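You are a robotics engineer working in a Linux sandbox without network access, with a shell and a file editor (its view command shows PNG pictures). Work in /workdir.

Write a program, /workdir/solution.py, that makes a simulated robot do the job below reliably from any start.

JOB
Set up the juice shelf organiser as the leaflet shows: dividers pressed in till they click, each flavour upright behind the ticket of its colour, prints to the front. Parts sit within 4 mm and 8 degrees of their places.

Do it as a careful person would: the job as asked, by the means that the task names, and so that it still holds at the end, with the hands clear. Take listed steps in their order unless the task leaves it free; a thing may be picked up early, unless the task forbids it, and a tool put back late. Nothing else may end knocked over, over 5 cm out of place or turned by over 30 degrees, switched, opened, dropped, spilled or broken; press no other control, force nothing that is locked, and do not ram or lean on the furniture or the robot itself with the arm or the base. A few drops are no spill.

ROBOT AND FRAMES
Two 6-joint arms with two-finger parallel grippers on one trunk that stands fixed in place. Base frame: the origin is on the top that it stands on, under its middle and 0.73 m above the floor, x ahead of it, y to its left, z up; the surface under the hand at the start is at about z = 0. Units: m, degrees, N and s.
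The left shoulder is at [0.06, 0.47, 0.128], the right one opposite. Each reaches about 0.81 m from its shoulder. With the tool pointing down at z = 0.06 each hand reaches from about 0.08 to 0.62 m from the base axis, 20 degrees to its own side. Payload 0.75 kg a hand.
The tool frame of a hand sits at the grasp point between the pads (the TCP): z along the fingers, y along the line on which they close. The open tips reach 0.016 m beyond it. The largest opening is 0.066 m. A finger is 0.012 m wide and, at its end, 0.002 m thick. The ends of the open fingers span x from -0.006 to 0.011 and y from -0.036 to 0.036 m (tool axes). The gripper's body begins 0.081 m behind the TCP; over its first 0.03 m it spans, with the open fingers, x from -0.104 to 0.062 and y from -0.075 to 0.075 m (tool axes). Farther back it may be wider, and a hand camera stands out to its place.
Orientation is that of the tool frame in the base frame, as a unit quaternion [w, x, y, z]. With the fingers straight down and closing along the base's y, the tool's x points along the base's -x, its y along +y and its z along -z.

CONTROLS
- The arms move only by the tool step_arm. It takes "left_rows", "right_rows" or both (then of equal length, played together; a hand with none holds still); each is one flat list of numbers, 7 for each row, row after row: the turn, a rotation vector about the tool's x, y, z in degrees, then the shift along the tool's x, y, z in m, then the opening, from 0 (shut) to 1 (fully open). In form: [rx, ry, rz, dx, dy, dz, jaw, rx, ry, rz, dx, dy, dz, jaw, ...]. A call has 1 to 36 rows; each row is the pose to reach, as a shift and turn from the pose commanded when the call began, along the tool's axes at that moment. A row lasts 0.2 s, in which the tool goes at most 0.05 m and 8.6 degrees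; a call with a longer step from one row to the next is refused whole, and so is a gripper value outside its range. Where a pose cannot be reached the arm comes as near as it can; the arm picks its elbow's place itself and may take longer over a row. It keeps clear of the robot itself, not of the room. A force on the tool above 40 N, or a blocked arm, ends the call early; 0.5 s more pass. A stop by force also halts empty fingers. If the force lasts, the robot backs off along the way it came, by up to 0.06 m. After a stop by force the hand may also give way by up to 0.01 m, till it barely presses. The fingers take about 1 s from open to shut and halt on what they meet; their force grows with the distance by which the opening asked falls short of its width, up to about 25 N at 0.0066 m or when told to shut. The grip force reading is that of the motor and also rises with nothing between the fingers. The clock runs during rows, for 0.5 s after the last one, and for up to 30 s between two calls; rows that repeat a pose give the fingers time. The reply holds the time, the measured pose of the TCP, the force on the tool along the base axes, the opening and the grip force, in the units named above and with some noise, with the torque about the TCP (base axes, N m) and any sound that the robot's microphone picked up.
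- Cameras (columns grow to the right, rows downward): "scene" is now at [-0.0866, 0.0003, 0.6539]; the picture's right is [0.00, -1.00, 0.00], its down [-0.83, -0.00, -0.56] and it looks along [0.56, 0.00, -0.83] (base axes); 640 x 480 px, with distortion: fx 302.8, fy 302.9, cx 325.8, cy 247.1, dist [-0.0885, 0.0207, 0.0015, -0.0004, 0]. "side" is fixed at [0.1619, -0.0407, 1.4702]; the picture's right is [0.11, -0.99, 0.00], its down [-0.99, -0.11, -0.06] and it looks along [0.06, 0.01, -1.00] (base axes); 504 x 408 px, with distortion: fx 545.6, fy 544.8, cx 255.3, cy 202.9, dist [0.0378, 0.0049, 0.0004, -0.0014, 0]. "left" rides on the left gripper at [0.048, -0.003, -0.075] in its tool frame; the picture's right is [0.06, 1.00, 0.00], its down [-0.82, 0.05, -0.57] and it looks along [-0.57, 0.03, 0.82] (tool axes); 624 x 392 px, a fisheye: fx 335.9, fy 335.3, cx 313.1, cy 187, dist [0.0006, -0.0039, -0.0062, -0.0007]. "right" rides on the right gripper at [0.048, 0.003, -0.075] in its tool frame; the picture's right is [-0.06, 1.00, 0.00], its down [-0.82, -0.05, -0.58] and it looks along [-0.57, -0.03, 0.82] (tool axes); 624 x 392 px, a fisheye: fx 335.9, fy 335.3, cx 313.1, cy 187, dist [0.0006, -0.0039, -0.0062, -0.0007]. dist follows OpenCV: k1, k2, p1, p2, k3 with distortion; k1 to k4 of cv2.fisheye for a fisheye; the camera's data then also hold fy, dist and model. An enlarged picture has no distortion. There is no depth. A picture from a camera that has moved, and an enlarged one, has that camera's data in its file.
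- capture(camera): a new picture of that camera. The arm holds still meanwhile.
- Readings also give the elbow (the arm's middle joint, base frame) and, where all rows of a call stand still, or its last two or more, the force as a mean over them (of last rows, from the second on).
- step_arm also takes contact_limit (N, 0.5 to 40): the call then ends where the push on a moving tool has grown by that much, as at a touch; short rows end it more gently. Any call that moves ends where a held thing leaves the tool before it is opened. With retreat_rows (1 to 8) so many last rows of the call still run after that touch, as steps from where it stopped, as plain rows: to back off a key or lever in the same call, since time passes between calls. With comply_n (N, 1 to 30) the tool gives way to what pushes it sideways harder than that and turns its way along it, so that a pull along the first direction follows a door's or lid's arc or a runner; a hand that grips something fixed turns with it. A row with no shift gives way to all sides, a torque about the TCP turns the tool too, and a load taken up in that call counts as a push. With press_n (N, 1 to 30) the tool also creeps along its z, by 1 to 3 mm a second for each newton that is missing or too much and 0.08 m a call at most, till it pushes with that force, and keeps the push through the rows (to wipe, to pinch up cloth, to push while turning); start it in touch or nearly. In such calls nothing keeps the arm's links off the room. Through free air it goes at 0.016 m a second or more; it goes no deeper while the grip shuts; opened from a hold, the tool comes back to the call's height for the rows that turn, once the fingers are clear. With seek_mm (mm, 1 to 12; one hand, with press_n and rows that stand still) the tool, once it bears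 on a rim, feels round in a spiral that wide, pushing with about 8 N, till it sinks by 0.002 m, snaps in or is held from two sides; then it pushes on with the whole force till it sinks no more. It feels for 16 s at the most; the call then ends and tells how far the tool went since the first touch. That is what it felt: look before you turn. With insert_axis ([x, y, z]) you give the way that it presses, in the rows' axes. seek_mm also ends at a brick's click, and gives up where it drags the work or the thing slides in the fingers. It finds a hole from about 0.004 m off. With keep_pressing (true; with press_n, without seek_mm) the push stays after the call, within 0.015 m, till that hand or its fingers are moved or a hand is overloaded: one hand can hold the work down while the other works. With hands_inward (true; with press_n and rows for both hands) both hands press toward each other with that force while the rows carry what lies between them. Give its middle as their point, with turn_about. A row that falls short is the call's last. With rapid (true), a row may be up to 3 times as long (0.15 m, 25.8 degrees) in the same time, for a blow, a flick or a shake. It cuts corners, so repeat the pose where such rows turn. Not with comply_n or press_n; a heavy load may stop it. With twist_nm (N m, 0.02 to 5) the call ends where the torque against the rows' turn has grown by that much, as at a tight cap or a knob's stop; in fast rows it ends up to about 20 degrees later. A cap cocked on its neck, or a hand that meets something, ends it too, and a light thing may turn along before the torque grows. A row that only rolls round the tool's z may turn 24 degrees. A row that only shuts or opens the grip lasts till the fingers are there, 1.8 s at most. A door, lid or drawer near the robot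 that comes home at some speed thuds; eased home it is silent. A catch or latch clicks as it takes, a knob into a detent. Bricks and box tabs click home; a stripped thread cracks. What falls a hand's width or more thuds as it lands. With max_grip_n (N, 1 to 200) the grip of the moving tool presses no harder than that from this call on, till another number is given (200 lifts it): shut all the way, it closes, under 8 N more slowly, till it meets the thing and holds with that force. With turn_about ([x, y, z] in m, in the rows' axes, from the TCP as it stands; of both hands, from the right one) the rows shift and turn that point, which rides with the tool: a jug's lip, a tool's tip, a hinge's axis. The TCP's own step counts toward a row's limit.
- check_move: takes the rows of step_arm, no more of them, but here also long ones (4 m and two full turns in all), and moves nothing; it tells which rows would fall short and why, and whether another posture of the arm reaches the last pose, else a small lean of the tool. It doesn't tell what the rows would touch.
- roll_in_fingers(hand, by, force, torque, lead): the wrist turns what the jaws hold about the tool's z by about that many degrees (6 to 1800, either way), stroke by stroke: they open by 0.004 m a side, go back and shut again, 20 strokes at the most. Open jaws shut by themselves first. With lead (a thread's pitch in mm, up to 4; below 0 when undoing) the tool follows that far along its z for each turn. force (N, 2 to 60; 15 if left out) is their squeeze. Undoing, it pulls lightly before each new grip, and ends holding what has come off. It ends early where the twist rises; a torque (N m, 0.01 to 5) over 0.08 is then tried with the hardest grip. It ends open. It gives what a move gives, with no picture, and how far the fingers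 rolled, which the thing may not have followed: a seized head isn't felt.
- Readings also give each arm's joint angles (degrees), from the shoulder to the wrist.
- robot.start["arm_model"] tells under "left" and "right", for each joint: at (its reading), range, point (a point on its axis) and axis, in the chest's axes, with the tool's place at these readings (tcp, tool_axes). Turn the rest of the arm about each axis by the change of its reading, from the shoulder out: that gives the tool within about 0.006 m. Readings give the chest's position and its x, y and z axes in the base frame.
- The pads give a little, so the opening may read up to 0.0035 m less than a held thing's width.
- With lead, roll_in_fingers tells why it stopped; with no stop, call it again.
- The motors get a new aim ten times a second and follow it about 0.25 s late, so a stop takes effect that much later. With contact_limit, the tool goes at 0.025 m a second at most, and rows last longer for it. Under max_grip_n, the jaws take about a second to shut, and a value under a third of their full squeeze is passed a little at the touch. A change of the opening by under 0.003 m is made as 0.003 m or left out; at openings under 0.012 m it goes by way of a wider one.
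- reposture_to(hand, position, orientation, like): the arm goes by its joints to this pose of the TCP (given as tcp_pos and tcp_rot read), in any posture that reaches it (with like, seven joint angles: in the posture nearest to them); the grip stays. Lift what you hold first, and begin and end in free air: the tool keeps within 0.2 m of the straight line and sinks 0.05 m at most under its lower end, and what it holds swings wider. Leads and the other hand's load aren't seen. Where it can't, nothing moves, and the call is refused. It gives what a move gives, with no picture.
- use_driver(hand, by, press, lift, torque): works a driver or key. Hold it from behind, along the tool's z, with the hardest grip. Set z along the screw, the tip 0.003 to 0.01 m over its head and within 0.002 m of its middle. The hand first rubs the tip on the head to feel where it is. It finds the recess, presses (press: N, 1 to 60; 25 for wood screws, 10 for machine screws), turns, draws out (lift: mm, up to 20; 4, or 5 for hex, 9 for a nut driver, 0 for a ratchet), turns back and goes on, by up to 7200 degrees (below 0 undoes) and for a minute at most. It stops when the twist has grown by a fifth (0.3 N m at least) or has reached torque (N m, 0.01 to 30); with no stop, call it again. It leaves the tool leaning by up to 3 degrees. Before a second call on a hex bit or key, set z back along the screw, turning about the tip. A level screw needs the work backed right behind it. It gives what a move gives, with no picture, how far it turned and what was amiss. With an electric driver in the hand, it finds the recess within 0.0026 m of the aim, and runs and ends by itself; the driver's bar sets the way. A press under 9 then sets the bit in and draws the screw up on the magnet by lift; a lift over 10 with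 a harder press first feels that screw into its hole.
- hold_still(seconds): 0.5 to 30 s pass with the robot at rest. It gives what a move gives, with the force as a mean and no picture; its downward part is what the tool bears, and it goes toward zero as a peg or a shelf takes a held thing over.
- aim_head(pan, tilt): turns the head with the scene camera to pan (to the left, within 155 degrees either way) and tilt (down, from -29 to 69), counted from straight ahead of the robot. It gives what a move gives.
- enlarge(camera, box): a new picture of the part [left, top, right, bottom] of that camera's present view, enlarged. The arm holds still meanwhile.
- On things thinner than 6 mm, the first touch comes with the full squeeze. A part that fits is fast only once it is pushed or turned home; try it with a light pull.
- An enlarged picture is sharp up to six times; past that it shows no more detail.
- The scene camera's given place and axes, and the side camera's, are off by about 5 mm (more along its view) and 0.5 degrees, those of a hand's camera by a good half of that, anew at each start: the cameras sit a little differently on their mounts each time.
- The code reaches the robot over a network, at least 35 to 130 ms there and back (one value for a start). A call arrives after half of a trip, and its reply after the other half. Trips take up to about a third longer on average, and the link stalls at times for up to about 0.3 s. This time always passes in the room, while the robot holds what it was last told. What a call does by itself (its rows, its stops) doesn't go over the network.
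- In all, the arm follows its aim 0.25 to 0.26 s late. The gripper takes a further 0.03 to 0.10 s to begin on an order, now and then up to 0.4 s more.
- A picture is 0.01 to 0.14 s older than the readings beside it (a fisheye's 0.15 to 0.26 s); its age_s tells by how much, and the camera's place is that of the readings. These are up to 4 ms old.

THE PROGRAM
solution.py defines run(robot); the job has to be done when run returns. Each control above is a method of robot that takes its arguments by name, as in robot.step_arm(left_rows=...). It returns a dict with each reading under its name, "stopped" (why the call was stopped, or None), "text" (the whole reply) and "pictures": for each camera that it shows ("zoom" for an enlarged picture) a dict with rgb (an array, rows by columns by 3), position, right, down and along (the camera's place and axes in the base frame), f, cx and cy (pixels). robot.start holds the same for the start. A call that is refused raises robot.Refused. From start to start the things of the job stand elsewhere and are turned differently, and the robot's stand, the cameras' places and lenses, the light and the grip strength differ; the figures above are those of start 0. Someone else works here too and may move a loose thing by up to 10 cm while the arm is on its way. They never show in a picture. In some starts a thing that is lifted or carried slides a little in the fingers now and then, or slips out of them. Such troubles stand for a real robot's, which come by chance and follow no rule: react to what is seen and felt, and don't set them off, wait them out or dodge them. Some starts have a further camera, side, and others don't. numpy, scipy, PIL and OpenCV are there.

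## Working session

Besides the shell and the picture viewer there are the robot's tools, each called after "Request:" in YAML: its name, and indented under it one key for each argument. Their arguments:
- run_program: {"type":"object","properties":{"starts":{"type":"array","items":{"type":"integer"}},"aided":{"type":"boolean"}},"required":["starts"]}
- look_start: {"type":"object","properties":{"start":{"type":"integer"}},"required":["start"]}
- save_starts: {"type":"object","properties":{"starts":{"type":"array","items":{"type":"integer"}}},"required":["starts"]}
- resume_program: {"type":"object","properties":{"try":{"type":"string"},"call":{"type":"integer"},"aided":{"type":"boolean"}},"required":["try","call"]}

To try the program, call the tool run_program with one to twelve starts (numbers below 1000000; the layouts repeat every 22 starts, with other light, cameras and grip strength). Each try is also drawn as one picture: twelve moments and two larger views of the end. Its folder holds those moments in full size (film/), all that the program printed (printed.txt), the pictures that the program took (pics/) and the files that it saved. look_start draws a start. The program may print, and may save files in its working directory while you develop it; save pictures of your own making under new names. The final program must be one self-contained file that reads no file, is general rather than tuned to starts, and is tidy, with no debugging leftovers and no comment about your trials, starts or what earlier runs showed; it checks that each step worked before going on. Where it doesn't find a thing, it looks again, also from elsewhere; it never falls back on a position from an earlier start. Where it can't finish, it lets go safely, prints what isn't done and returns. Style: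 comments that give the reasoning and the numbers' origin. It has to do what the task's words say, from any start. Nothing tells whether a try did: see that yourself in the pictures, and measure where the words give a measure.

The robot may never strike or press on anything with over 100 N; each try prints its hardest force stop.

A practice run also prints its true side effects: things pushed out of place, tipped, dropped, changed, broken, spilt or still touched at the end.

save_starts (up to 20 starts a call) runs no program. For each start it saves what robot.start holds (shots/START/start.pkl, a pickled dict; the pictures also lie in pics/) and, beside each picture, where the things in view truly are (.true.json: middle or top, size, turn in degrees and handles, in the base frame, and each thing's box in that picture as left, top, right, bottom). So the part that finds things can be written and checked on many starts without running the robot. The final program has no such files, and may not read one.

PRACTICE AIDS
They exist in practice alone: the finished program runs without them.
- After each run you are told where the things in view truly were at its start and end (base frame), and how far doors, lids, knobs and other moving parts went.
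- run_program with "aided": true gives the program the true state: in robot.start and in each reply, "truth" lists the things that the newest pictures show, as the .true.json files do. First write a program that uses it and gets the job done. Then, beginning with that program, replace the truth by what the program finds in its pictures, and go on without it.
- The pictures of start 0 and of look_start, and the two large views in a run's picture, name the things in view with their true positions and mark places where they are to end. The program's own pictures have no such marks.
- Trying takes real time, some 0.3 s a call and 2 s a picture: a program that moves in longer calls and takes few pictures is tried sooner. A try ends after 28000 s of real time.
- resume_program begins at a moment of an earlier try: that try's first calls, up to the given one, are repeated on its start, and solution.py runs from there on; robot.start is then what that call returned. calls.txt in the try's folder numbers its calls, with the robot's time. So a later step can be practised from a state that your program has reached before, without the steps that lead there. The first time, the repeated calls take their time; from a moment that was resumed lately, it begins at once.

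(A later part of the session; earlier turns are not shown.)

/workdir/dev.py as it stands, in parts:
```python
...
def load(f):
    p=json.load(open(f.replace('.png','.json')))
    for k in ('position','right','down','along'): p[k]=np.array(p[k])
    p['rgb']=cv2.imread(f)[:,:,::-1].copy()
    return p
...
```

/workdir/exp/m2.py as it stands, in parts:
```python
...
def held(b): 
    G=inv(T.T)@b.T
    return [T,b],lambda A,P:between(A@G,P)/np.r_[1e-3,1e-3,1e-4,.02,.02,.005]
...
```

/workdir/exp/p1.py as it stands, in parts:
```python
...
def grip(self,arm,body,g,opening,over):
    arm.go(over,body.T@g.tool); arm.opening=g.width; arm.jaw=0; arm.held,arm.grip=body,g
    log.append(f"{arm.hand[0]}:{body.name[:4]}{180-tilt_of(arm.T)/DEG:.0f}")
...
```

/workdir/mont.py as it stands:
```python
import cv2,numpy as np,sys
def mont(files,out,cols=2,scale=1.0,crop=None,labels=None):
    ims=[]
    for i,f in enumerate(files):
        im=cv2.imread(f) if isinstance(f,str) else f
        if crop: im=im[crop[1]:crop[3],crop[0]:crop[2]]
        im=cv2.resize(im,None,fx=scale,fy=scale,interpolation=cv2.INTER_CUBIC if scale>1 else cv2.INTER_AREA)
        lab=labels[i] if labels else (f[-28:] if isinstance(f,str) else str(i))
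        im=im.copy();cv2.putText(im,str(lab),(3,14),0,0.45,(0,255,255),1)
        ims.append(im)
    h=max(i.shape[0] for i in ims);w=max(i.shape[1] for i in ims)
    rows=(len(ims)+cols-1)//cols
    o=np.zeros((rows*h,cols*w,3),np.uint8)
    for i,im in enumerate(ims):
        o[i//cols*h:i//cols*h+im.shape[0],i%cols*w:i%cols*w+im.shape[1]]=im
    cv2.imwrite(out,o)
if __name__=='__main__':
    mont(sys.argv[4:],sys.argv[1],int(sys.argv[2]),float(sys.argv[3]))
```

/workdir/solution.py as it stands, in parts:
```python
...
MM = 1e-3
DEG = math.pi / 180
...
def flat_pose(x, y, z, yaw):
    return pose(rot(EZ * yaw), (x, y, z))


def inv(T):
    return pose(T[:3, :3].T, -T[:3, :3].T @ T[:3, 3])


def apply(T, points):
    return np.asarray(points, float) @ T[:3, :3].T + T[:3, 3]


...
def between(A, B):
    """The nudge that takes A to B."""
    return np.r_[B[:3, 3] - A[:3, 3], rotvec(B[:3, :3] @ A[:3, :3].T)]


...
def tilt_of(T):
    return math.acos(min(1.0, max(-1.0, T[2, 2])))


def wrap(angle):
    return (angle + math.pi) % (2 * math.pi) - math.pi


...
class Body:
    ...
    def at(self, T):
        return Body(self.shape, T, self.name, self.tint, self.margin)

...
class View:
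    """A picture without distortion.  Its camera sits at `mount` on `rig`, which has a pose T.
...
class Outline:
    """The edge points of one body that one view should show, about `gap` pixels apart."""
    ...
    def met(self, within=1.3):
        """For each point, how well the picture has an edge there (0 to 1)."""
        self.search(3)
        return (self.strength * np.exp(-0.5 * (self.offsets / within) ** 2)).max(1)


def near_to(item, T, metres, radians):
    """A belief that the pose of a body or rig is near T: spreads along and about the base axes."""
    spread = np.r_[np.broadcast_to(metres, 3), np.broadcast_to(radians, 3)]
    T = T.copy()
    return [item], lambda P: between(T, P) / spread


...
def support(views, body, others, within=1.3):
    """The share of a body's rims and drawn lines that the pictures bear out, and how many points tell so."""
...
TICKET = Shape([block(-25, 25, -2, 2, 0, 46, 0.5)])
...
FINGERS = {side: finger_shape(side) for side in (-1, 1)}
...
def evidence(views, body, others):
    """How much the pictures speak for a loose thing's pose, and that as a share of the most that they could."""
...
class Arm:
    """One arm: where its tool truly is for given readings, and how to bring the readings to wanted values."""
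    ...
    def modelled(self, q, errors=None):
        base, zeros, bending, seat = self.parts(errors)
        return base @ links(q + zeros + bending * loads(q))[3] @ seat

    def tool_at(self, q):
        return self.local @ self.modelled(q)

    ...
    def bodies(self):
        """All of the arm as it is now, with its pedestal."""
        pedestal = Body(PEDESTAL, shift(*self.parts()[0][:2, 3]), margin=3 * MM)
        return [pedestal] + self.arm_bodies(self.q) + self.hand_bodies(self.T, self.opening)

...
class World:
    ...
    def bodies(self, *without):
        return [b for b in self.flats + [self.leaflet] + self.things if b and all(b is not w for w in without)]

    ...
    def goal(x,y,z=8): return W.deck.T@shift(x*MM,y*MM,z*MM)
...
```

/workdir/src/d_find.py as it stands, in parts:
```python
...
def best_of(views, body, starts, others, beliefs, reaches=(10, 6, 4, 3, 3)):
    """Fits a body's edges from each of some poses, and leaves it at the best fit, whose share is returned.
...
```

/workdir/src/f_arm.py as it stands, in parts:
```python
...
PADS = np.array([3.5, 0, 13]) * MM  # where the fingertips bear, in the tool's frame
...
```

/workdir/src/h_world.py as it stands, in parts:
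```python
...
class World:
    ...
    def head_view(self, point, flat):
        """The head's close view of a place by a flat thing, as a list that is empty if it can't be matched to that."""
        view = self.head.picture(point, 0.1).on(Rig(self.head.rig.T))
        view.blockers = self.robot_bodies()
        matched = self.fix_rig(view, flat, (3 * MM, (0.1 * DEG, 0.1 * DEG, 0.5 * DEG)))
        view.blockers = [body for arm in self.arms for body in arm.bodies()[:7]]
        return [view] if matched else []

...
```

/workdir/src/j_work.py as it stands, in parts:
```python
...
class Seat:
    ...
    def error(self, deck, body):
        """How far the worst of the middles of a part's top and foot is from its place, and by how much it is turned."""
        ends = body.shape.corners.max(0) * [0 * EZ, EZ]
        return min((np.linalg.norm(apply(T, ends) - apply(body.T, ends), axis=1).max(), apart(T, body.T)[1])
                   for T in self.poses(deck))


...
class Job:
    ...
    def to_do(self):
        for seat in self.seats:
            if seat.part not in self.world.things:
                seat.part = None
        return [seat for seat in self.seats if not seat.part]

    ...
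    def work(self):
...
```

```bash
cd /workdir && cat > exp/hooks.py <<'E'
# ---- dev only: pickling of shapes and views
import pickle,os,sys,time,traceback
_SH={k:v for k,v in list(globals().items()) if isinstance(v,Shape)}; _SH.update({'F-1':FINGERS[-1],'F1':FINGERS[1]})
class Pk(pickle.Pickler):
    def persistent_id(s,o):
        if isinstance(o,Shape): return next(('S',k) for k,v in _SH.items() if v is o)
        if type(o).__name__=='Proxy': return ('R',0)
        if isinstance(o,type) and o.__name__ in globals() and globals()[o.__name__] is o and o.__module__ not in('builtins','collections','numpy'): return ('C',o.__name__)
class Upk(pickle.Unpickler):
    robot=None
    def persistent_load(s,p): return _SH[p[1]] if p[0]=='S' else globals()[p[1]] if p[0]=='C' else s.robot
def _vstate(v): return dict(v.__dict__,made={})
View.__getstate__=_vstate
def dump(o,f):
    with open(f,'wb') as h: Pk(h).dump(o)
def undump(f,robot=None):
    u=Upk(open(f,'rb')); u.robot=robot; return u.load()
def overlay(view,bodies,others,s=1.0):
    im=cv2.resize((255*(view.rgb/255.)**.6).astype(np.uint8)[:,:,::-1].copy(),None,fx=s,fy=s,interpolation=cv2.INTER_CUBIC)
    for b in bodies:
        l=Outline(view,b,others,gap=4,most=3000)
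        if len(l):
            for uv,k in zip(l.uv,l.met()): cv2.circle(im,tuple(int(round(x*16)) for x in ((uv+.5)*s-.5)),14,(0,255,0) if k>.4 else (0,0,255),-1,cv2.LINE_AA,4)
    return im
E
cat > exp/tail.py <<'E'
# ---- dev only: logging
class Proxy:
    def __init__(s,r,n=0): s.r=r; s.n=n; s.start=r.start; s.Refused=r.Refused; s.t=0; s.truth=[]
    def __getattr__(s,k):
        f=getattr(s.r,k)
        def call(**a):
            s.n+=1
            try: out=f(**a)
            except s.Refused as e: L('REFUSED',k,str(e)[:300]); raise
            s.t=out.get('time',s.t); s.truth=out.get('truth') or s.truth
            if out.get('stopped'): L('STOPPED',k,out['stopped'][:200])
            for l in out['text'].splitlines():
                if l.startswith('heard'): L(l[:80])
            return out
        return call
def L(*a):
    with open('log.txt','a') as h: h.write('%d %.0f '%(R.n,R.t)+' '.join('%.2f'%x if isinstance(x,float) else str(x) for x in a)+'\n')
def V(d): return '['+' '.join('%.1f'%x for x in d)+']'
def D6(A,B): return V(between(np.eye(4),inv(A)@B)/np.array([MM]*3+[DEG]*3))
def shot(tag,views,bodies,others):
    for k,v in enumerate(views): cv2.imwrite(f'dbg/{R.n:04d}_{tag}{k}.jpg',overlay(v,bodies,others))
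def hook(cls,name):
    def deco(g):
        f=getattr(cls,name); setattr(cls,name,lambda *a,**k:g(f,*a,**k))
    return deco
def true_in_deck(body):
    d=[t for t in R.truth if t['name']=='lane deck']; c=[t for t in R.truth if np.linalg.norm(np.array(t.get('centre',[9,9,9]))-body.middle)<.02]
    if not d or not c: return ''
    D=flat_pose(*d[0]['centre'][:2],0,d[0]['yaw']*DEG)
    return 'TRUE '+V(apply(inv(D),c[0]['centre'])/MM)+' yaw %.0f tilt %s'%(wrap((c[0]['yaw']-d[0]['yaw'])*DEG)/DEG,c[0].get('tilt'))
@hook(World,'look')
def _(f,W,arm,flat=None,point=None):
    T=flat and flat.T; pic=Arm.picture
    def keep(*a): W.last=pic(*a); return W.last
    Arm.picture=keep
    try: v=f(W,arm,flat,point)
    except Trouble:
        dump((W.last,W.bodies(),flat),f'dbg/{R.n:04d}_lookfail.pkl'); shot('lookfail',[W.last],[flat],W.bodies()); raise
    finally: Arm.picture=pic
    if flat: L(' look',flat.name,D6(T,flat.T),'local',D6(arm.modelled(arm.q),arm.T),'sup %.2f %d'%support([v],flat,W.bodies(),1.6))
    return v
@hook(World,'look_at')
def _(f,W,arm,b):
    T=b.T
    try: return f(W,arm,b)
    finally:
        L(' look_at',b.name,D6(T,b.T),'share %.2f'%evidence([W.last],b.at(b.T),W.bodies(b))[1]); shot('at',[W.last],[b],W.bodies()); dump((W.last,W.bodies(b),b,T),f'dbg/{R.n:04d}_at.pkl')
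@hook(World,'look_in_hand')
def _(f,W,arm,views):
    g=arm.grip; s=f(W,arm,views); b=arm.held
    L(' in_hand',b.name,D6(inv(g.tool),inv(arm.grip.tool)),'share',s,'views',len(views),'open %.1f'%(arm.opening/MM)); shot('hand',views,[b],W.bodies()); dump((views,W.bodies(),b,arm.T,g),f'dbg/{R.n:04d}_hand.pkl')
    return s
@hook(Job,'grip')
def _(f,J,arm,b,g,o,over):
    L('grip',arm.hand,b.name,V(b.middle/MM),'at',V(apply(g.tool,PADS)/MM),'w %.0f lean %.0f open %.0f'%(g.width/MM,180-tilt_of(b.T@g.tool)/DEG,o/MM))
    try: return f(J,arm,b,g,o,over)
    finally: L(' gripped %.1f'%(arm.opening/MM),D6(b.T@g.tool,arm.T))
@hook(Job,'lower')
def _(f,J,arm,goal,way,depth):
    r=f(J,arm,goal,way,depth); L(' lower',arm.held.name,r,V(goal[:3,3]/MM),'lean %.0f'%(180-tilt_of(arm.T)/DEG),D6(goal,arm.T@inv(arm.grip.tool))); return r
@hook(Job,'check')
def _(f,J,arm,seat,b):
    try: return f(J,arm,seat,b)
    finally:
        d,a=seat.error(J.world.deck,b); L(' check',seat.name,seat.part is b,'%.1f mm %.1f deg'%(d/MM,a/DEG),true_in_deck(b)); shot('check',[J.world.last],[b,J.world.deck],J.world.bodies())
@hook(World,'survey')
def _(f,W):
    try: return f(W)
    finally:
        L('survey missing',[b.name for b in W.missing]); shot('survey',[W.table],W.bodies(),W.bodies()); dump((W.table,W.bodies()),f'dbg/{R.n:04d}_survey.pkl')
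@hook(World,'first_survey')
def _(f,W):
    f(W); L('first missing',[b.name for b in W.missing],W.lanes,[b.tint for b in W.things if b.shape is TICKET]); shot('survey',[W.table],W.bodies(),W.bodies())
@hook(World,'calibrate')
def _(f,W,arm):
    f(W,arm); L('calibrated',arm.hand,len(arm.sightings),V(arm.errors[:6]/DEG),'cam',D6(np.eye(4),arm.camera_error))
@hook(Job,'to_do')
def _(f,J):
    if sys._getframe(2).f_code.co_name=='work':
        t,J.world.table=J.world.table,None; fl,J.planner.failures=J.planner.failures,collections.Counter()
        dump(J,f'snap/{R.n}.pkl'); J.world.table=t; J.planner.failures=fl; L('-- snap')
        if time.time()-T0>LIMIT or STOP_AT and f(J)[0].name==STOP_AT: raise SystemError('dev limit')
    return f(J)
_print=print
def print(*a): L('PRINT',*a); _print(*a)
_run=run
def run(robot):
    global R,T0
    T0=time.time(); os.makedirs('dbg',exist_ok=True); os.makedirs('snap',exist_ok=True); R=Proxy(robot,int(os.path.basename(RESUME)[:-4]) if RESUME else 0)
    try:
        if RESUME:
            cv2.setNumThreads(1); J=undump(RESUME,R); J.work(); print('Not done:',[s.name for s in J.to_do()])
        else: _run(R)
    except Exception: L(traceback.format_exc()); _print(traceback.format_exc()[-500:])
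    import resource; _print('calls',R.n,'robot %.0f s wall %.0f s mem %d MB'%(R.t,time.time()-T0,resource.getrusage(0).ru_maxrss/1024))
E
cat > mk <<'E'
#!/bin/sh
# ./mk [LIMIT_S] [RESUME_SNAPSHOT] [STOP_AT] : dev build with logging
cd /workdir; cat src/*.py exp/hooks.py > solution.py
echo "LIMIT=${1:-9000}; RESUME='${2:+/workdir/}$2'; STOP_AT='$3'" >> solution.py; cat exp/tail.py >> solution.py
./py -c "compile(open('solution.py').read(),'s','exec')"
E
chmod +x mk; cat py; echo "exec(open('/workdir/exp/hooks.py').read())" >> dev.py; ./mk 2400
```

```text
#!/bin/bash
export OMP_NUM_THREADS=1 OPENBLAS_NUM_THREADS=1 PYTHONPATH=/workdir:$PYTHONPATH
exec python3 "$@"
```

Request:
run_program:
  starts: [20,2]
  aided: true

```text
start 20: the program ran to its end; ended at 1315 s after 684 calls; force stops 7, the hardest at 46 N; side effects: lane divider is still touched; picture: runs/016_start20/film.png
truly, at the start (base frame, m): lane deck middle [0.237, -0.007, 0.008], turned 95.0 degrees; back stop middle [0.436, 0.126, 0.018], turned 121.0 degrees; back stop middle [0.267, 0.182, 0.044], turned 110.0 degrees; back stop middle [0.268, 0.295, 0.044], turned 116.0 degrees; guava shelf ticket middle [0.215, 0.23, 0.031], turned -90.0 degrees; litchi shelf ticket middle [0.215, 0.38, 0.031], turned -90.0 degrees; orange shelf ticket middle [0.215, 0.305, 0.031], turned -90.0 degrees; guava drink carton middle [0.269, -0.337, 0.068], turned -48.0 degrees; litchi drink carton middle [0.178, -0.321, 0.068], turned -125.0 degrees; orange drink carton middle [0.18, -0.234, 0.068], turned 30.0 degrees; guava drink carton middle [0.383, -0.392, 0.068], turned 124.0 degrees; litchi drink carton middle [0.287, -0.221, 0.068], turned -42.0 degrees; orange drink carton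 middle [0.465, -0.376, 0.068], turned -155.0 degrees; lane divider middle [0.385, 0.41, 0.034], turned -90.0 degrees; lane divider middle [0.385, 0.374, 0.034], turned -90.0 degrees; lane divider middle [0.385, 0.338, 0.034], turned -90.0 degrees
truly, at the end (base frame, m): lane deck middle [0.234, 0.002, 0.008], turned 8.0 degrees; back stop middle [0.436, 0.126, 0.018], turned 121.0 degrees; back stop middle [0.267, 0.182, 0.044], turned 110.0 degrees; back stop middle [0.268, 0.295, 0.044], turned 116.0 degrees; guava shelf ticket middle [0.215, 0.23, 0.031], turned -90.0 degrees; litchi shelf ticket middle [0.215, 0.38, 0.031], turned -90.0 degrees; orange shelf ticket middle [0.215, 0.305, 0.031], turned -90.0 degrees; guava drink carton middle [0.269, -0.337, 0.068], turned -48.0 degrees; litchi drink carton middle [0.178, -0.321, 0.068], turned -125.0 degrees; orange drink carton middle [0.18, -0.234, 0.068], turned 30.0 degrees; guava drink carton middle [0.383, -0.392, 0.068], turned 124.0 degrees; litchi drink carton middle [0.287, -0.221, 0.068], turned -42.0 degrees; orange drink carton middle [0.465, -0.376, 0.068], turned -155.0 degrees; lane divider middle [0.267, 0.007, 0.035], turned -172.0 degrees; lane divider middle [0.202, -0.003, 0.03], turned -172.0 degrees; lane divider middle [0.136, -0.012, 0.03], turned -172.0 degrees
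Looking again: the deck isn't where it was
Looking again: stopped in row 11 (left hand): the force on the tool passed its limit at 45 N (the readings are from after the stop); the commanded pose is now the measured one
Looking again: stopped in row 11 (left hand): the force on the tool passed its limit at 46 N (the readings are from after the stop); the commanded pose is now the measured one
Looking again: stopped in row 10 (left hand): the force on the tool passed its limit at 45 N (the readings are from after the stop); the commanded pose is now the measured one
Looking again: stopped in row 12 (left hand): the force on the tool passed its limit at 42 N (the readings are from after the stop); the commanded pose is now the measured one
Looking again: the divider doesn't go in
Looking again: the divider doesn't go in
Looking again: the divider doesn't go in
Looking again: the divider didn't stay
Looking again: the divider doesn't go in
Looking again: stopped in row 11 (left hand): the force on the tool passed its limit at 42 N (the readings are from after the stop); the commanded pose is now the measured one
Looking again: stopped in row 13 (left hand): the force on the tool passed its limit at 46 N (the readings are from after the stop); the commanded pose is now the measured one
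Looking again: stopped in row 12 (left hand): the force on the tool passed its limit at 40 N (the readings are from after the stop); the commanded pose is now the measured one
Not done: ['divider', 'divider', 'back stop', 'back stop', 'back stop', 'guava ticket', 'litchi ticket', 'orange ticket', 'back guava carton', 'back litchi carton', 'back orange carton', 'front guava carton', 'front litchi carton', 'front orange carton']
calls 684 robot 1315 s wall 1684 s mem 690 MB

start 2: the program ran to its end; ended at 1892 s after 985 calls; force stops 4, the hardest at 47 N; side effects: lane litchi is still touched; picture: runs/016_start2/film.png
truly, at the start (base frame, m): lane deck middle [0.335, 0.042, 0.008], turned 19.0 degrees; back stop middle [0.488, 0.285, 0.044], turned 135.0 degrees; back stop middle [0.399, 0.307, 0.044], turned 125.0 degrees; back stop middle [0.319, 0.422, 0.044], turned 91.0 degrees; guava shelf ticket middle [0.244, 0.3, 0.031], turned -99.0 degrees; litchi shelf ticket middle [0.268, 0.448, 0.031], turned -99.0 degrees; orange shelf ticket middle [0.256, 0.374, 0.031], turned -99.0 degrees; guava drink carton middle [0.158, -0.165, 0.06], turned -119.0 degrees; litchi drink carton middle [0.231, -0.343, 0.068], turned -162.0 degrees; orange drink carton middle [0.311, -0.214, 0.068], turned -91.0 degrees; guava drink carton middle [0.391, -0.156, 0.068], turned -59.0 degrees; litchi drink carton middle [0.496, -0.381, 0.068], turned -20.0 degrees; orange drink carton middle [0.477, -0.254, 0.068], turned -66.0 degrees; lane divider middle [0.44, 0.451, 0.034], turned -99.0 degrees; lane divider middle [0.435, 0.416, 0.034], turned -99.0 degrees; lane divider middle [0.429, 0.38, 0.034], turned -99.0 degrees
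truly, at the end (base frame, m): lane deck middle [0.225, 0.008, 0.008], turned 2.0 degrees; back stop middle [0.224, 0.043, 0.042], turned 3.0 degrees; back stop middle [0.29, 0.046, 0.042], turned 2.0 degrees; back stop middle [0.158, 0.041, 0.042], turned 3.0 degrees; guava shelf ticket middle [0.162, -0.061, 0.027], turned 2.0 degrees; litchi shelf ticket middle [0.228, -0.058, 0.027], turned 2.0 degrees; orange shelf ticket middle [0.294, -0.056, 0.027], turned 3.0 degrees; guava drink carton middle [0.158, 0.006, 0.076], turned 3.0 degrees; litchi drink carton middle [0.224, 0.005, 0.076], turned 3.0 degrees; orange drink carton middle [0.311, -0.214, 0.068], turned -91.0 degrees; guava drink carton middle [0.391, -0.156, 0.068], turned -59.0 degrees; litchi drink carton middle [0.224, -0.009, 0.201], turned 2.0 degrees; orange drink carton middle [0.477, -0.254, 0.068], turned -66.0 degrees; lane divider middle [0.258, 0.009, 0.03], turned -178.0 degrees; lane divider middle [0.192, 0.007, 0.03], turned -178.0 degrees; lane divider middle [0.126, 0.004, 0.03], turned -178.0 degrees
Looking again: the fingers don't get to the deck
Looking again: stopped in row 10 (left hand): the force on the tool passed its limit at 46 N (the readings are from after the stop); the commanded pose is now the measured one
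Looking again: stopped in row 10 (left hand): the force on the tool passed its limit at 44 N (the readings are from after the stop); the commanded pose is now the measured one
Looking again: stopped in row 11 (left hand): the force on the tool passed its limit at 47 N (the readings are from after the stop); the commanded pose is now the measured one
Looking again: stopped in row 13 (left hand): the force on the tool passed its limit at 43 N (the readings are from after the stop); the commanded pose is now the measured one
Looking again: the divider doesn't go in
Looking again: the back guava carton didn't stay
Looking again: the back litchi carton didn't stay
Looking again: can't see how the litchi carton sits in the fingers
Looking again: can't see how the litchi carton sits in the fingers
Looking again: can't see how the litchi carton sits in the fingers
Looking again: can't see how the litchi carton sits in the fingers
Looking again: can't see how the litchi carton sits in the fingers
Not done: ['back litchi carton', 'back orange carton', 'front guava carton', 'front litchi carton', 'front orange carton']
calls 985 robot 1892 s wall 2400 s mem 660 MB
```

```bash
cd /workdir && grep -v -e snap -e PRINT runs/016_start2/log.txt | cut -c1-170 | head -95
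```

```text
16 5 first missing [] ('guava', 'litchi', 'orange') ['guava', 'orange', 'litchi']
29 69 calibrated left 6 [0.9 0.2 0.1 -1.2 1.6 0.7] cam [1.5 -0.4 2.2 0.1 0.1 -0.2]
43 110 calibrated right 6 [-1.2 0.1 -0.1 3.4 0.3 -2.0] cam [3.1 2.4 -0.7 0.2 0.0 -0.2]
46 122  look deck [-0.8 1.4 -0.0 -0.0 -0.0 0.1] local [-0.2 -0.1 -0.2 -0.0 0.1 0.0] sup 0.98 500
46 122 grip left deck [339.1 42.6 8.0] at [-33.0 36.0 10.0] w 49 lean 0 open 56
48 127  gripped 56.2 [-1.8 -0.0 -10.1 0.1 -0.7 0.2]
62 135 survey missing []
64 153  look deck [-0.8 1.6 0.0 0.0 0.0 0.1] local [-0.2 -0.1 -0.0 -0.1 0.2 -0.0] sup 0.98 500
64 153 grip left deck [266.3 83.5 8.0] at [-33.0 36.0 10.0] w 49 lean 0 open 56
69 164  gripped 48.8 [-0.3 -0.4 -0.0 0.1 -0.2 -0.1]
74 173  look deck [2.0 3.2 0.0 0.0 0.0 2.5] local [-0.2 -0.1 0.0 -0.1 0.2 -0.0] sup 0.98 500
76 180  look tray [-1.6 -0.3 0.0 0.0 0.0 0.1] local [-0.2 -0.0 -0.2 -0.0 0.1 -0.0] sup 0.88 227
76 180  look_at divider [-1.7 -0.3 -0.0 0.0 0.0 0.0] share 0.62
76 180 grip left divider [431.5 382.4 34.0] at [0.0 0.0 35.0] w 4 lean 0 open 22
79 188  gripped 2.7 [0.4 -0.3 -0.7 0.1 -0.1 0.1]
82 198  look deck [-0.4 -0.0 0.0 0.0 0.0 0.0] local [-0.1 -0.2 0.8 -0.1 0.1 0.0] sup 0.87 437
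83 198  in_hand divider [2.3 -0.6 0.5 -0.7 -2.6 0.1] share 0.66 views 2 open 2.7
97 230 STOPPED step_arm stopped in row 10 (left hand): the force on the tool passed its limit at 46 N (the readings are from after the stop); the commanded pose is now th
112 239 survey missing []
114 249  look deck [-1.4 1.2 0.0 0.0 0.0 0.2] local [-0.1 -0.2 0.1 -0.1 0.1 0.0] sup 0.93 476
115 249  in_hand divider [0.1 2.6 1.7 4.6 0.1 -0.4] share 0.58 views 2 open 2.7
127 276  lower divider False [128.1 5.4 4.0] lean 4 [-0.4 3.8 13.2 1.6 0.4 -0.0]
130 280  look deck [-0.2 0.3 0.0 0.0 0.0 -0.0] local [-0.1 -0.2 0.2 -0.1 0.0 -0.0] sup 0.95 434
131 280  in_hand divider [-0.4 -0.5 -0.4 -0.6 0.3 0.2] share 0.78 views 2 open 2.7
142 306 STOPPED step_arm stopped in row 10 (left hand): the force on the tool passed its limit at 44 N (the readings are from after the stop); the commanded pose is now t
157 315 survey missing []
159 325  look deck [-1.6 1.5 0.0 0.0 0.0 0.1] local [-0.1 -0.2 0.3 -0.1 0.1 -0.0] sup 0.95 423
160 325  in_hand divider [-2.1 1.5 -0.5 2.6 2.2 0.1] share 0.78 views 2 open 2.7
168 343  lower divider True [128.1 5.4 4.0] lean 6 [0.3 0.6 -0.0 0.2 -0.1 -0.2]
171 347  look deck [0.1 0.4 0.0 0.0 0.0 -0.1] local [-0.1 -0.1 -0.2 -0.1 0.1 -0.0] sup 0.97 450
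172 347  check divider True 0.0 mm 0.0 deg TRUE [-99.2 -0.8 30.0] yaw -180 tilt 0
174 355  look tray [-1.5 0.1 0.0 0.0 0.0 0.1] local [-0.1 -0.3 -0.3 -0.1 0.1 -0.0] sup 0.97 129
174 355  look_at divider [-1.7 -0.0 -0.1 -0.0 0.0 0.2] share 0.79
174 355 grip left divider [437.0 418.0 33.9] at [0.0 0.0 35.0] w 4 lean 0 open 22
179 367  gripped 2.7 [-0.2 0.7 0.0 -0.1 -0.3 0.1]
182 377  look deck [0.3 -0.4 0.0 0.0 0.0 -0.1] local [-0.3 -0.1 0.1 -0.1 0.2 0.0] sup 0.84 500
183 377  in_hand divider [-0.1 -0.8 0.6 -0.5 0.1 0.2] share 0.79 views 2 open 2.7
191 395  lower divider True [194.3 10.2 4.0] lean 1 [0.6 0.9 0.6 0.2 -0.2 -0.1]
194 399  look deck [-0.0 -0.2 0.0 0.0 0.0 0.0] local [-0.2 -0.0 0.0 -0.0 0.1 -0.0] sup 0.95 500
195 399  check divider True 0.0 mm 0.0 deg TRUE [-33.1 -0.3 30.0] yaw -180 tilt 0
197 407  look tray [-0.1 -1.8 0.0 0.0 0.0 0.0] local [0.0 -0.2 1.0 -0.1 -0.0 -0.0] sup 0.86 91
197 407  look_at divider [-0.1 -1.9 0.1 -0.0 0.0 0.0] share 0.79
197 407 grip left divider [440.4 454.0 34.1] at [0.0 0.0 35.0] w 4 lean 0 open 22
200 414  gripped 2.7 [-0.6 -0.1 -0.9 -0.2 -0.2 -0.1]
203 424  look deck [0.2 -0.2 0.0 0.0 0.0 -0.0] local [-0.3 -0.1 -0.2 -0.0 0.2 0.0] sup 0.83 500
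204 424  in_hand divider [-0.3 1.4 -1.2 0.1 0.3 0.1] share 0.78 views 2 open 2.7
219 459 STOPPED step_arm stopped in row 11 (left hand): the force on the tool passed its limit at 47 N (the readings are from after the stop); the commanded pose is now t
234 469 survey missing []
236 478  look deck [-1.0 -0.4 0.0 0.0 0.0 0.0] local [-0.2 -0.0 -0.0 -0.0 0.2 -0.0] sup 0.82 500
237 478  in_hand divider [-0.0 2.8 0.9 2.3 0.0 0.0] share 0.81 views 2 open 2.7
244 494  lower divider True [260.9 11.9 4.0] lean 2 [0.3 0.6 0.4 0.1 0.2 -0.2]
247 497  look deck [-0.3 1.7 0.0 0.0 0.0 -0.1] local [-0.1 -0.1 0.1 -0.1 0.0 -0.0] sup 0.92 500
248 497  check divider True 0.0 mm 0.0 deg TRUE [33.0 -0.7 30.0] yaw -180 tilt 0
250 504  look tray [-1.1 0.3 0.0 0.0 0.0 0.1] local [0.1 -0.2 -0.8 -0.1 0.0 -0.0] sup 0.86 496
250 504  look_at divider [-1.3 0.2 -0.2 -0.0 0.0 0.2] share 0.74
250 504 grip left divider [426.8 346.5 33.8] at [0.0 0.0 35.0] w 4 lean 10 open 22
257 519  gripped 2.7 [0.0 0.0 -0.4 0.1 0.1 0.2]
260 529  look deck [1.4 -1.3 0.0 0.0 0.0 0.1] local [0.0 -0.0 0.8 -0.0 -0.1 -0.0] sup 0.71 290
261 529  in_hand divider [0.1 -1.0 1.2 0.1 -0.1 0.0] share 0.73 views 2 open 2.7
273 556  lower divider False [327.8 16.5 4.0] lean 11 [0.4 -1.7 9.8 -1.0 -0.3 0.7]
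276 560  look deck [-0.1 0.2 0.0 0.0 0.0 -0.1] local [0.0 -0.1 0.7 -0.1 -0.1 -0.0] sup 0.72 287
277 560  in_hand divider [0.0 0.1 0.0 -0.2 -0.0 -0.0] share 0.69 views 2 open 2.7
287 582  lower divider False [327.8 16.6 4.0] lean 11 [0.6 -1.7 10.2 -0.9 -0.1 0.6]
290 586  look deck [0.1 -0.8 0.0 0.0 0.0 -0.2] local [0.1 -0.1 0.6 -0.1 -0.1 -0.0] sup 0.71 290
291 586  in_hand divider [-0.1 -0.9 0.5 -0.0 0.2 0.0] share 0.67 views 2 open 2.7
304 617 STOPPED step_arm stopped in row 13 (left hand): the force on the tool passed its limit at 43 N (the readings are from after the stop); the commanded pose is now t
319 627 survey missing []
321 635  look deck [-0.5 0.4 0.0 0.0 0.0 -0.0] local [-0.0 0.0 0.7 0.0 -0.1 0.0] sup 0.72 286
322 635  in_hand divider [0.0 0.0 0.2 -2.3 -0.1 -0.0] share 0.71 views 2 open 2.7
337 671  lower divider False [328.4 14.3 4.0] lean 11 [0.0 -9.0 6.6 -3.0 -0.9 -0.1]
340 676  look deck [0.5 -0.2 0.0 0.0 0.0 -0.0] local [0.1 -0.0 0.6 -0.0 -0.1 -0.0] sup 0.71 293
341 676  in_hand divider [0.1 -1.8 0.7 -2.5 -0.0 0.0] share 0.70 views 2 open 2.7
353 702  lower divider False [328.9 14.1 4.0] lean 6 [0.2 -1.6 10.0 -1.1 -0.4 0.2]
356 706  look deck [0.0 0.1 0.0 0.0 0.0 -0.1] local [0.1 -0.0 0.5 -0.0 -0.1 -0.0] sup 0.73 294
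357 706  in_hand divider [0.1 -0.1 0.5 0.2 -0.1 0.0] share 0.70 views 2 open 2.7
369 732  lower divider False [328.9 14.0 4.0] lean 6 [0.2 -1.3 10.0 -0.7 -0.1 0.6]
383 741 survey missing []
385 750  look deck [0.1 -0.5 0.0 0.0 0.0 -0.1] local [0.3 -0.2 0.2 -0.1 -0.2 -0.0] sup 0.77 295
386 750  in_hand divider [0.1 -0.7 -0.1 -0.4 -0.2 -0.0] share 0.70 views 2 open 2.7
395 770  lower divider True [329.3 13.1 4.0] lean 5 [-0.9 0.2 0.6 -0.4 -0.2 0.1]
398 774  look deck [-0.5 0.8 0.0 0.0 0.0 0.1] local [0.4 0.1 0.5 0.1 -0.3 0.0] sup 0.85 314
399 774  check divider True 0.0 mm 0.0 deg 
401 781  look_at back stop [1.5 0.1 -1.1 0.1 0.3 1.5] share 0.74
401 781 grip left back stop [320.9 423.9 42.9] at [0.0 -12.0 62.0] w 4 lean 0 open 22
406 793  gripped 2.7 [-0.5 0.2 0.3 -0.1 0.0 0.1]
409 803  look deck [-0.9 0.3 0.0 0.0 0.0 0.2] local [0.2 -0.2 0.2 -0.1 -0.1 0.0] sup 0.76 488
410 803  in_hand back stop [-0.4 0.0 2.3 -0.0 0.3 -0.2] share 0.48 views 2 open 2.7
421 828  lower back stop True [161.2 42.3 5.5] lean 0 [0.3 -1.6 0.4 -0.2 0.1 0.1]
424 831  look deck [-0.2 -0.0 0.0 0.0 0.0 -0.1] local [0.2 -0.1 0.1 -0.0 -0.1 0.0] sup 0.84 483
425 831  check back stop True 0.0 mm 0.0 deg TRUE [-65.8 35.3 42.0] yaw 1 tilt 0
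427 838  look_at back stop [2.3 -0.6 0.0 0.4 -0.6 -0.5] share 0.64
427 838 grip left back stop [490.0 287.9 44.0] at [0.0 -12.0 62.0] w 4 lean 1 open 22
432 850  gripped 2.7 [-0.8 -0.3 -0.5 0.1 -0.2 0.2]
436 862  look deck [1.0 0.2 0.0 0.0 0.0 -0.2] local [-0.2 -0.1 0.3 -0.0 0.1 0.0] sup 0.78 453
437 862  in_hand back stop [-1.8 0.2 -1.3 0.2 0.7 0.8] share 0.56 views 2 open 2.7
```

```bash
cd /workdir && grep -v -e snap -e PRINT runs/016_start2/log.txt | cut -c1-150 | sed -n '96,175p' | grep -v "look deck"; grep -v -e snap -e PRINT runs/016_start20/log.txt | cut -c1-150 | head -42 | grep -v "look deck"; cd runs/016_start2/dbg; python3 /workdir/mont.py /workdir/v/a.png 3 0.8 0083_hand0.jpg 0083_hand1.jpg 0204_hand0.jpg 0204_hand1.jpg 0261_hand0.jpg 0261_hand1.jpg
```

```text
451 893  lower back stop True [228.0 45.8 5.5] lean 2 [-1.0 -3.1 -2.6 -1.1 -0.2 0.5]
455 896  check back stop True 0.0 mm 0.0 deg TRUE [0.2 35.0 42.0] yaw 0 tilt 0
457 904  look_at back stop [2.1 1.3 -1.1 4.9 -0.3 0.2] share 0.60
457 904 grip left back stop [401.1 309.0 43.6] at [0.0 -12.0 62.0] w 4 lean 0 open 22
464 920  gripped 2.7 [-0.4 0.4 -0.5 0.1 -0.2 -0.0]
469 931  in_hand back stop [-1.1 0.0 0.6 -0.2 0.4 0.3] share 0.57 views 2 open 2.7
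481 957  lower back stop True [293.5 49.5 5.5] lean 0 [-0.7 -1.6 -0.1 -0.5 0.1 0.1]
485 961  check back stop True 0.0 mm 0.0 deg TRUE [65.3 35.7 42.0] yaw 0 tilt 0
487 968  look tray [-1.2 -1.1 0.0 0.0 0.0 0.2] local [-0.1 0.1 -0.5 0.0 0.0 -0.0] sup 0.85 257
487 968  look_at guava ticket [-0.9 -0.9 0.0 -0.0 -0.0 0.3] share 0.61
487 968 grip left guava ticket [246.6 300.1 31.0] at [0.0 0.0 32.0] w 4 lean 0 open 22
491 977  gripped 2.7 [0.3 0.1 -1.2 -0.2 -0.1 -0.0]
495 987  in_hand guava ticket [-1.0 -0.4 6.4 -0.0 -0.1 0.1] share 0.59 views 2 open 2.7
507 1014  lower guava ticket False [165.7 -60.2 4.0] lean 1 [-0.6 -1.2 15.9 -1.1 -0.2 -0.5]
511 1019  in_hand guava ticket [2.1 0.5 -6.2 0.0 0.5 -0.1] share 0.68 views 2 open 2.7
514 1022  in_hand guava ticket [-0.2 -0.1 0.2 -0.0 -0.3 0.1] share 0.66 views 2 open 2.7
528 1054  lower guava ticket True [165.8 -59.2 4.0] lean 1 [0.6 -1.0 -0.3 -1.0 -0.3 0.1]
532 1058  check guava ticket True 0.0 mm 0.0 deg TRUE [-66.4 -66.7 27.0] yaw 0 tilt 0
534 1066  look tray [-0.9 1.2 0.0 0.0 0.0 -0.0] local [-0.0 0.3 0.1 0.2 0.0 0.0] sup 0.90 312
534 1066  look_at litchi ticket [-1.0 1.2 -0.1 -0.0 0.0 -0.0] share 0.73
534 1066 grip left litchi ticket [269.4 449.3 30.9] at [0.0 0.0 32.0] w 4 lean 0 open 22
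541 1082  gripped 2.7 [-0.1 -1.5 1.6 0.6 -0.1 0.3]
546 1093  in_hand litchi ticket [-0.4 -0.1 3.7 0.1 -0.2 0.1] share 0.60 views 2 open 2.7
549 1096  in_hand litchi ticket [0.1 0.1 -0.5 -0.0 0.5 0.0] share 0.64 views 2 open 2.7
561 1123  lower litchi ticket False [232.5 -56.6 4.0] lean 2 [1.8 -4.1 16.5 -2.0 -0.5 -0.2]
565 1128  in_hand litchi ticket [2.2 0.5 -6.5 0.1 0.1 -0.3] share 0.64 views 2 open 2.7
568 1131  in_hand litchi ticket [-0.4 -0.2 2.5 -0.0 -0.7 0.2] share 0.64 views 2 open 2.7
580 1158  lower litchi ticket False [232.5 -55.9 4.0] lean 1 [1.3 -3.7 11.0 -1.2 -0.4 0.0]
584 1163  in_hand litchi ticket [-0.1 0.1 -0.4 0.1 -0.0 0.1] share 0.63 views 2 open 2.7
600 1202  lower litchi ticket True [231.9 -55.8 4.0] lean 2 [2.0 -2.9 -2.3 -1.5 -0.6 -0.1]
604 1206  check litchi ticket False 4.6 mm 0.4 deg TRUE [0.7 -66.1 27.0] yaw 0 tilt 1
606 1209  look_at litchi ticket [0.3 0.1 -0.0 0.1 0.2 0.3] share 0.52
606 1209 grip left litchi ticket [230.7 -59.1 31.1] at [0.0 0.0 32.0] w 4 lean 0 open 22
612 1223  gripped 3.1 [0.1 -0.5 0.1 0.1 -0.1 0.2]
616 1228  in_hand litchi ticket [2.3 0.2 -2.6 0.2 -0.0 -0.0] share 0.58 views 2 open 2.7
629 1258  lower litchi ticket True [232.2 -58.3 4.0] lean 1 [0.9 -0.6 2.0 -0.3 -0.1 -0.1]
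633 1262  check litchi ticket True 0.0 mm 0.0 deg TRUE [0.7 -66.1 27.0] yaw 0 tilt 0
635 1269  look tray [0.2 -1.1 0.0 0.0 0.0 0.1] local [-0.1 0.2 -0.1 0.1 0.0 -0.0] sup 0.92 270
635 1269  look_at orange ticket [0.4 -1.1 -0.0 0.0 -0.0 0.1] share 0.74
635 1269 grip left orange ticket [257.4 374.8 31.0] at [0.0 0.0 32.0] w 4 lean 10 open 22
642 1285  gripped 2.7 [0.6 -0.1 1.7 0.4 0.3 -0.4]
646 1294  in_hand orange ticket [3.3 0.4 -1.1 0.3 -1.3 -0.2] share 0.60 views 2 open 2.7
656 1318  lower orange ticket True [299.0 -54.4 4.0] lean 9 [2.2 -0.6 -0.2 -0.2 -0.3 0.2]
660 1322  check orange ticket True 0.0 mm 0.0 deg TRUE [66.7 -66.4 27.0] yaw 1 tilt 0
663 1335  look_at guava carton [-0.9 -3.3 -1.6 -0.9 0.5 0.5] share 0.62
663 1335 grip right guava carton [163.5 -165.6 58.0] at [0.0 0.0 99.0] w 47 lean 1 open 65
667 1346  gripped 44.1 [-0.3 0.7 0.1 -0.2 -0.1 0.0]
671 1356  in_hand guava carton [-3.5 0.9 -4.2 -0.0 1.7 1.1] share 0.28 views 2 open 43.7
674 1359  in_hand guava carton [1.2 0.1 -0.6 0.1 -0.6 -1.2] share 0.23 views 2 open 43.7
687 1390  lower guava carton True [165.3 4.5 16.0] lean 1 [-0.5 0.4 -2.2 -0.1 -0.1 0.2]
691 1394  check back guava carton False 2.4 mm 0.9 deg TRUE [-61.2 -3.9 76.0] yaw 1 tilt 0
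704 1400 survey missing []
706 1409  look_at guava carton [-1.5 0.3 -1.0 -0.5 0.0 -0.2] share 0.64
706 1409 grip left guava carton [168.7 1.1 74.5] at [0.0 0.0 99.0] w 47 lean 0 open 65
709 1418  gripped 43.7 [0.4 -0.5 -0.7 -0.0 -0.0 0.1]
713 1424  in_hand guava carton [2.7 -0.0 0.6 -0.0 -1.4 0.3] share 0.38 views 2 open 43.7
723 1450  lower guava carton True [163.1 4.2 16.0] lean 1 [-0.2 -0.8 -0.4 -0.0 -0.0 -0.2]
16 5 first missing [] ('guava', 'litchi', 'orange') ['guava', 'orange', 'litchi']
29 68 calibrated left 6 [1.6 0.2 0.0 -4.5 0.0 1.3] cam [-7.5 -1.5 3.9 -0.0 -0.0 -0.0]
44 116 calibrated right 6 [0.3 0.1 0.4 0.8 -0.3 -1.3] cam [-1.6 -1.1 1.1 -0.0 0.1 0.2]
47 131 grip left deck [231.1 -3.6 8.0] at [-33.0 36.0 10.0] w 49 lean 0 open 56
52 143  gripped 48.9 [-0.3 -0.1 1.2 0.2 -0.1 -0.1]
70 164 survey missing []
72 174  look tray [-0.1 1.3 0.0 0.0 0.0 0.2] local [0.2 0.4 0.6 0.2 -0.1 -0.0] sup 0.87 356
72 174  look_at divider [-0.3 1.3 -0.2 0.0 -0.0 0.0] share 0.67
72 174 grip left divider [378.8 306.3 33.8] at [0.0 0.0 35.0] w 4 lean 0 open 22
76 184  gripped 2.9 [0.1 0.5 0.3 0.0 0.1 0.1]
80 193  in_hand divider [1.3 -0.5 0.9 -0.2 -1.3 0.0] share 0.78 views 2 open 2.9
93 224 STOPPED step_arm stopped in row 11 (left hand): the force on the tool passed its limit at 45 N (the readings are from after the stop); the comm
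108 234 survey missing []
111 245  in_hand divider [-0.8 3.3 -3.9 3.2 0.8 -0.1] share 0.72 views 2 open 2.9
124 276 STOPPED step_arm stopped in row 11 (left hand): the force on the tool passed its limit at 46 N (the readings are from after the stop); the com
139 286 survey missing []
142 297  in_hand divider [-0.3 1.7 0.0 2.7 0.3 -0.0] share 0.77 views 2 open 2.9
157 333 STOPPED step_arm stopped in row 10 (left hand): the force on the tool passed its limit at 45 N (the readings are from after the stop); the com
172 343 survey missing []
175 354  in_hand divider [1.5 -0.0 -0.5 0.4 -1.8 0.1] share 0.75 views 2 open 2.9
182 374 STOPPED step_arm stopped in row 12 (left hand): the force on the tool passed its limit at 42 N (the readings are from after the stop); the com
197 384 survey missing []
200 395  in_hand divider [1.6 -0.3 1.0 -0.8 -1.6 0.1] share 0.68 views 2 open 2.9
212 422  lower divider False [128.5 -8.6 4.0] lean 6 [0.2 2.8 11.9 1.2 0.1 0.1]
216 426  in_hand divider [0.3 -2.7 -0.6 -1.6 -0.5 -0.2] share 0.70 views 2 open 2.9
228 454  lower divider False [128.5 -8.4 4.0] lean 5 [0.9 1.5 11.4 0.9 -0.2 0.0]
232 458  in_hand divider [-0.0 0.5 0.9 -0.8 0.2 0.1] share 0.69 views 2 open 2.9
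242 481  lower divider False [128.5 -9.2 4.0] lean 4 [0.8 3.1 12.3 1.6 -0.0 -0.2]
256 490 survey missing []
259 500  in_hand divider [1.5 -2.6 0.0 -4.3 -1.6 0.6] share 0.63 views 2 open 2.9
270 525  lower divider False [128.9 -9.6 4.0] lean 6 [0.3 3.9 11.7 1.3 0.1 -0.1]
274 530  in_hand divider [0.6 0.8 1.2 2.3 -0.5 -0.7] share 0.62 views 2 open 2.9
```

View /workdir/v/a.png

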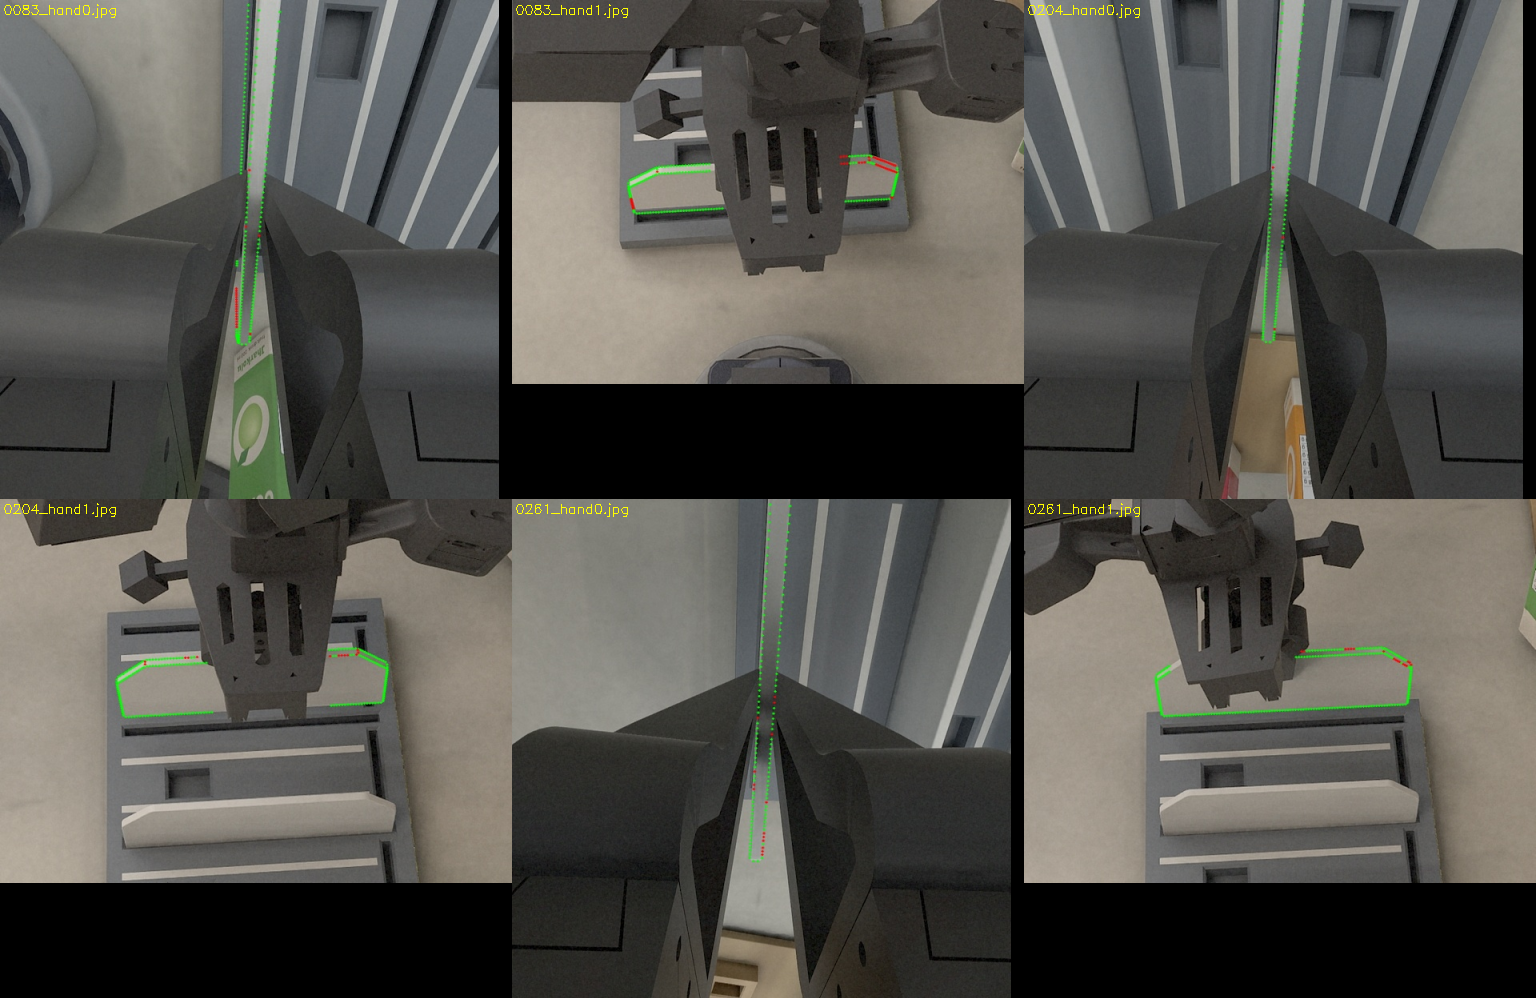

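```bash
cd /workdir && ls runs/016_start20/snap | sort -n | head -4 && cat > exp/x1.py <<'E'
@hook(Arm,'follow')
def _(f,arm,*legs,**k):
    try: return f(arm,*legs,**k)
    finally:
        if arm.held and GOAL[0] is not None:
            G=GOAL[0]; L('   f',D6(G,arm.tool_at(legs[-1][-1])@inv(arm.grip.tool))[:-1].rsplit(' ',3)[0],'->',D6(G,arm.T@inv(arm.grip.tool)),V((arm.q-legs[-1][-1])/DEG*10),V(arm.reply[arm.hand+'_force']))
            z=(inv(G)@arm.T@inv(arm.grip.tool))[2,3]
            if z<.018:
                W=GOAL[1]; vs=W.head_view(G[:3,3],W.deck); b=arm.held.at(arm.T@inv(arm.grip.tool)); T=b.T
                if vs:
                    s=best_of(vs,b,[T],W.bodies(),lambda t:[near_to(t,T,(.5*MM,3*MM,1*MM),(3*DEG,.3*DEG,.3*DEG))]); L('      head',D6(G,b.T),s); shot('m',vs,[b,W.deck],W.bodies()+[b])
GOAL=[None,None]
@hook(Job,'lower')
def _(f,J,arm,goal,way,depth):
    GOAL[:]=goal,J.world
    try: return f(J,arm,goal,way,depth)
    finally: raise SystemError
E
./mk 9000 runs/016_start20/snap/70.pkl; cat exp/x1.py >> solution.py
```

```text
45.pkl
70.pkl
108.pkl
139.pkl
```

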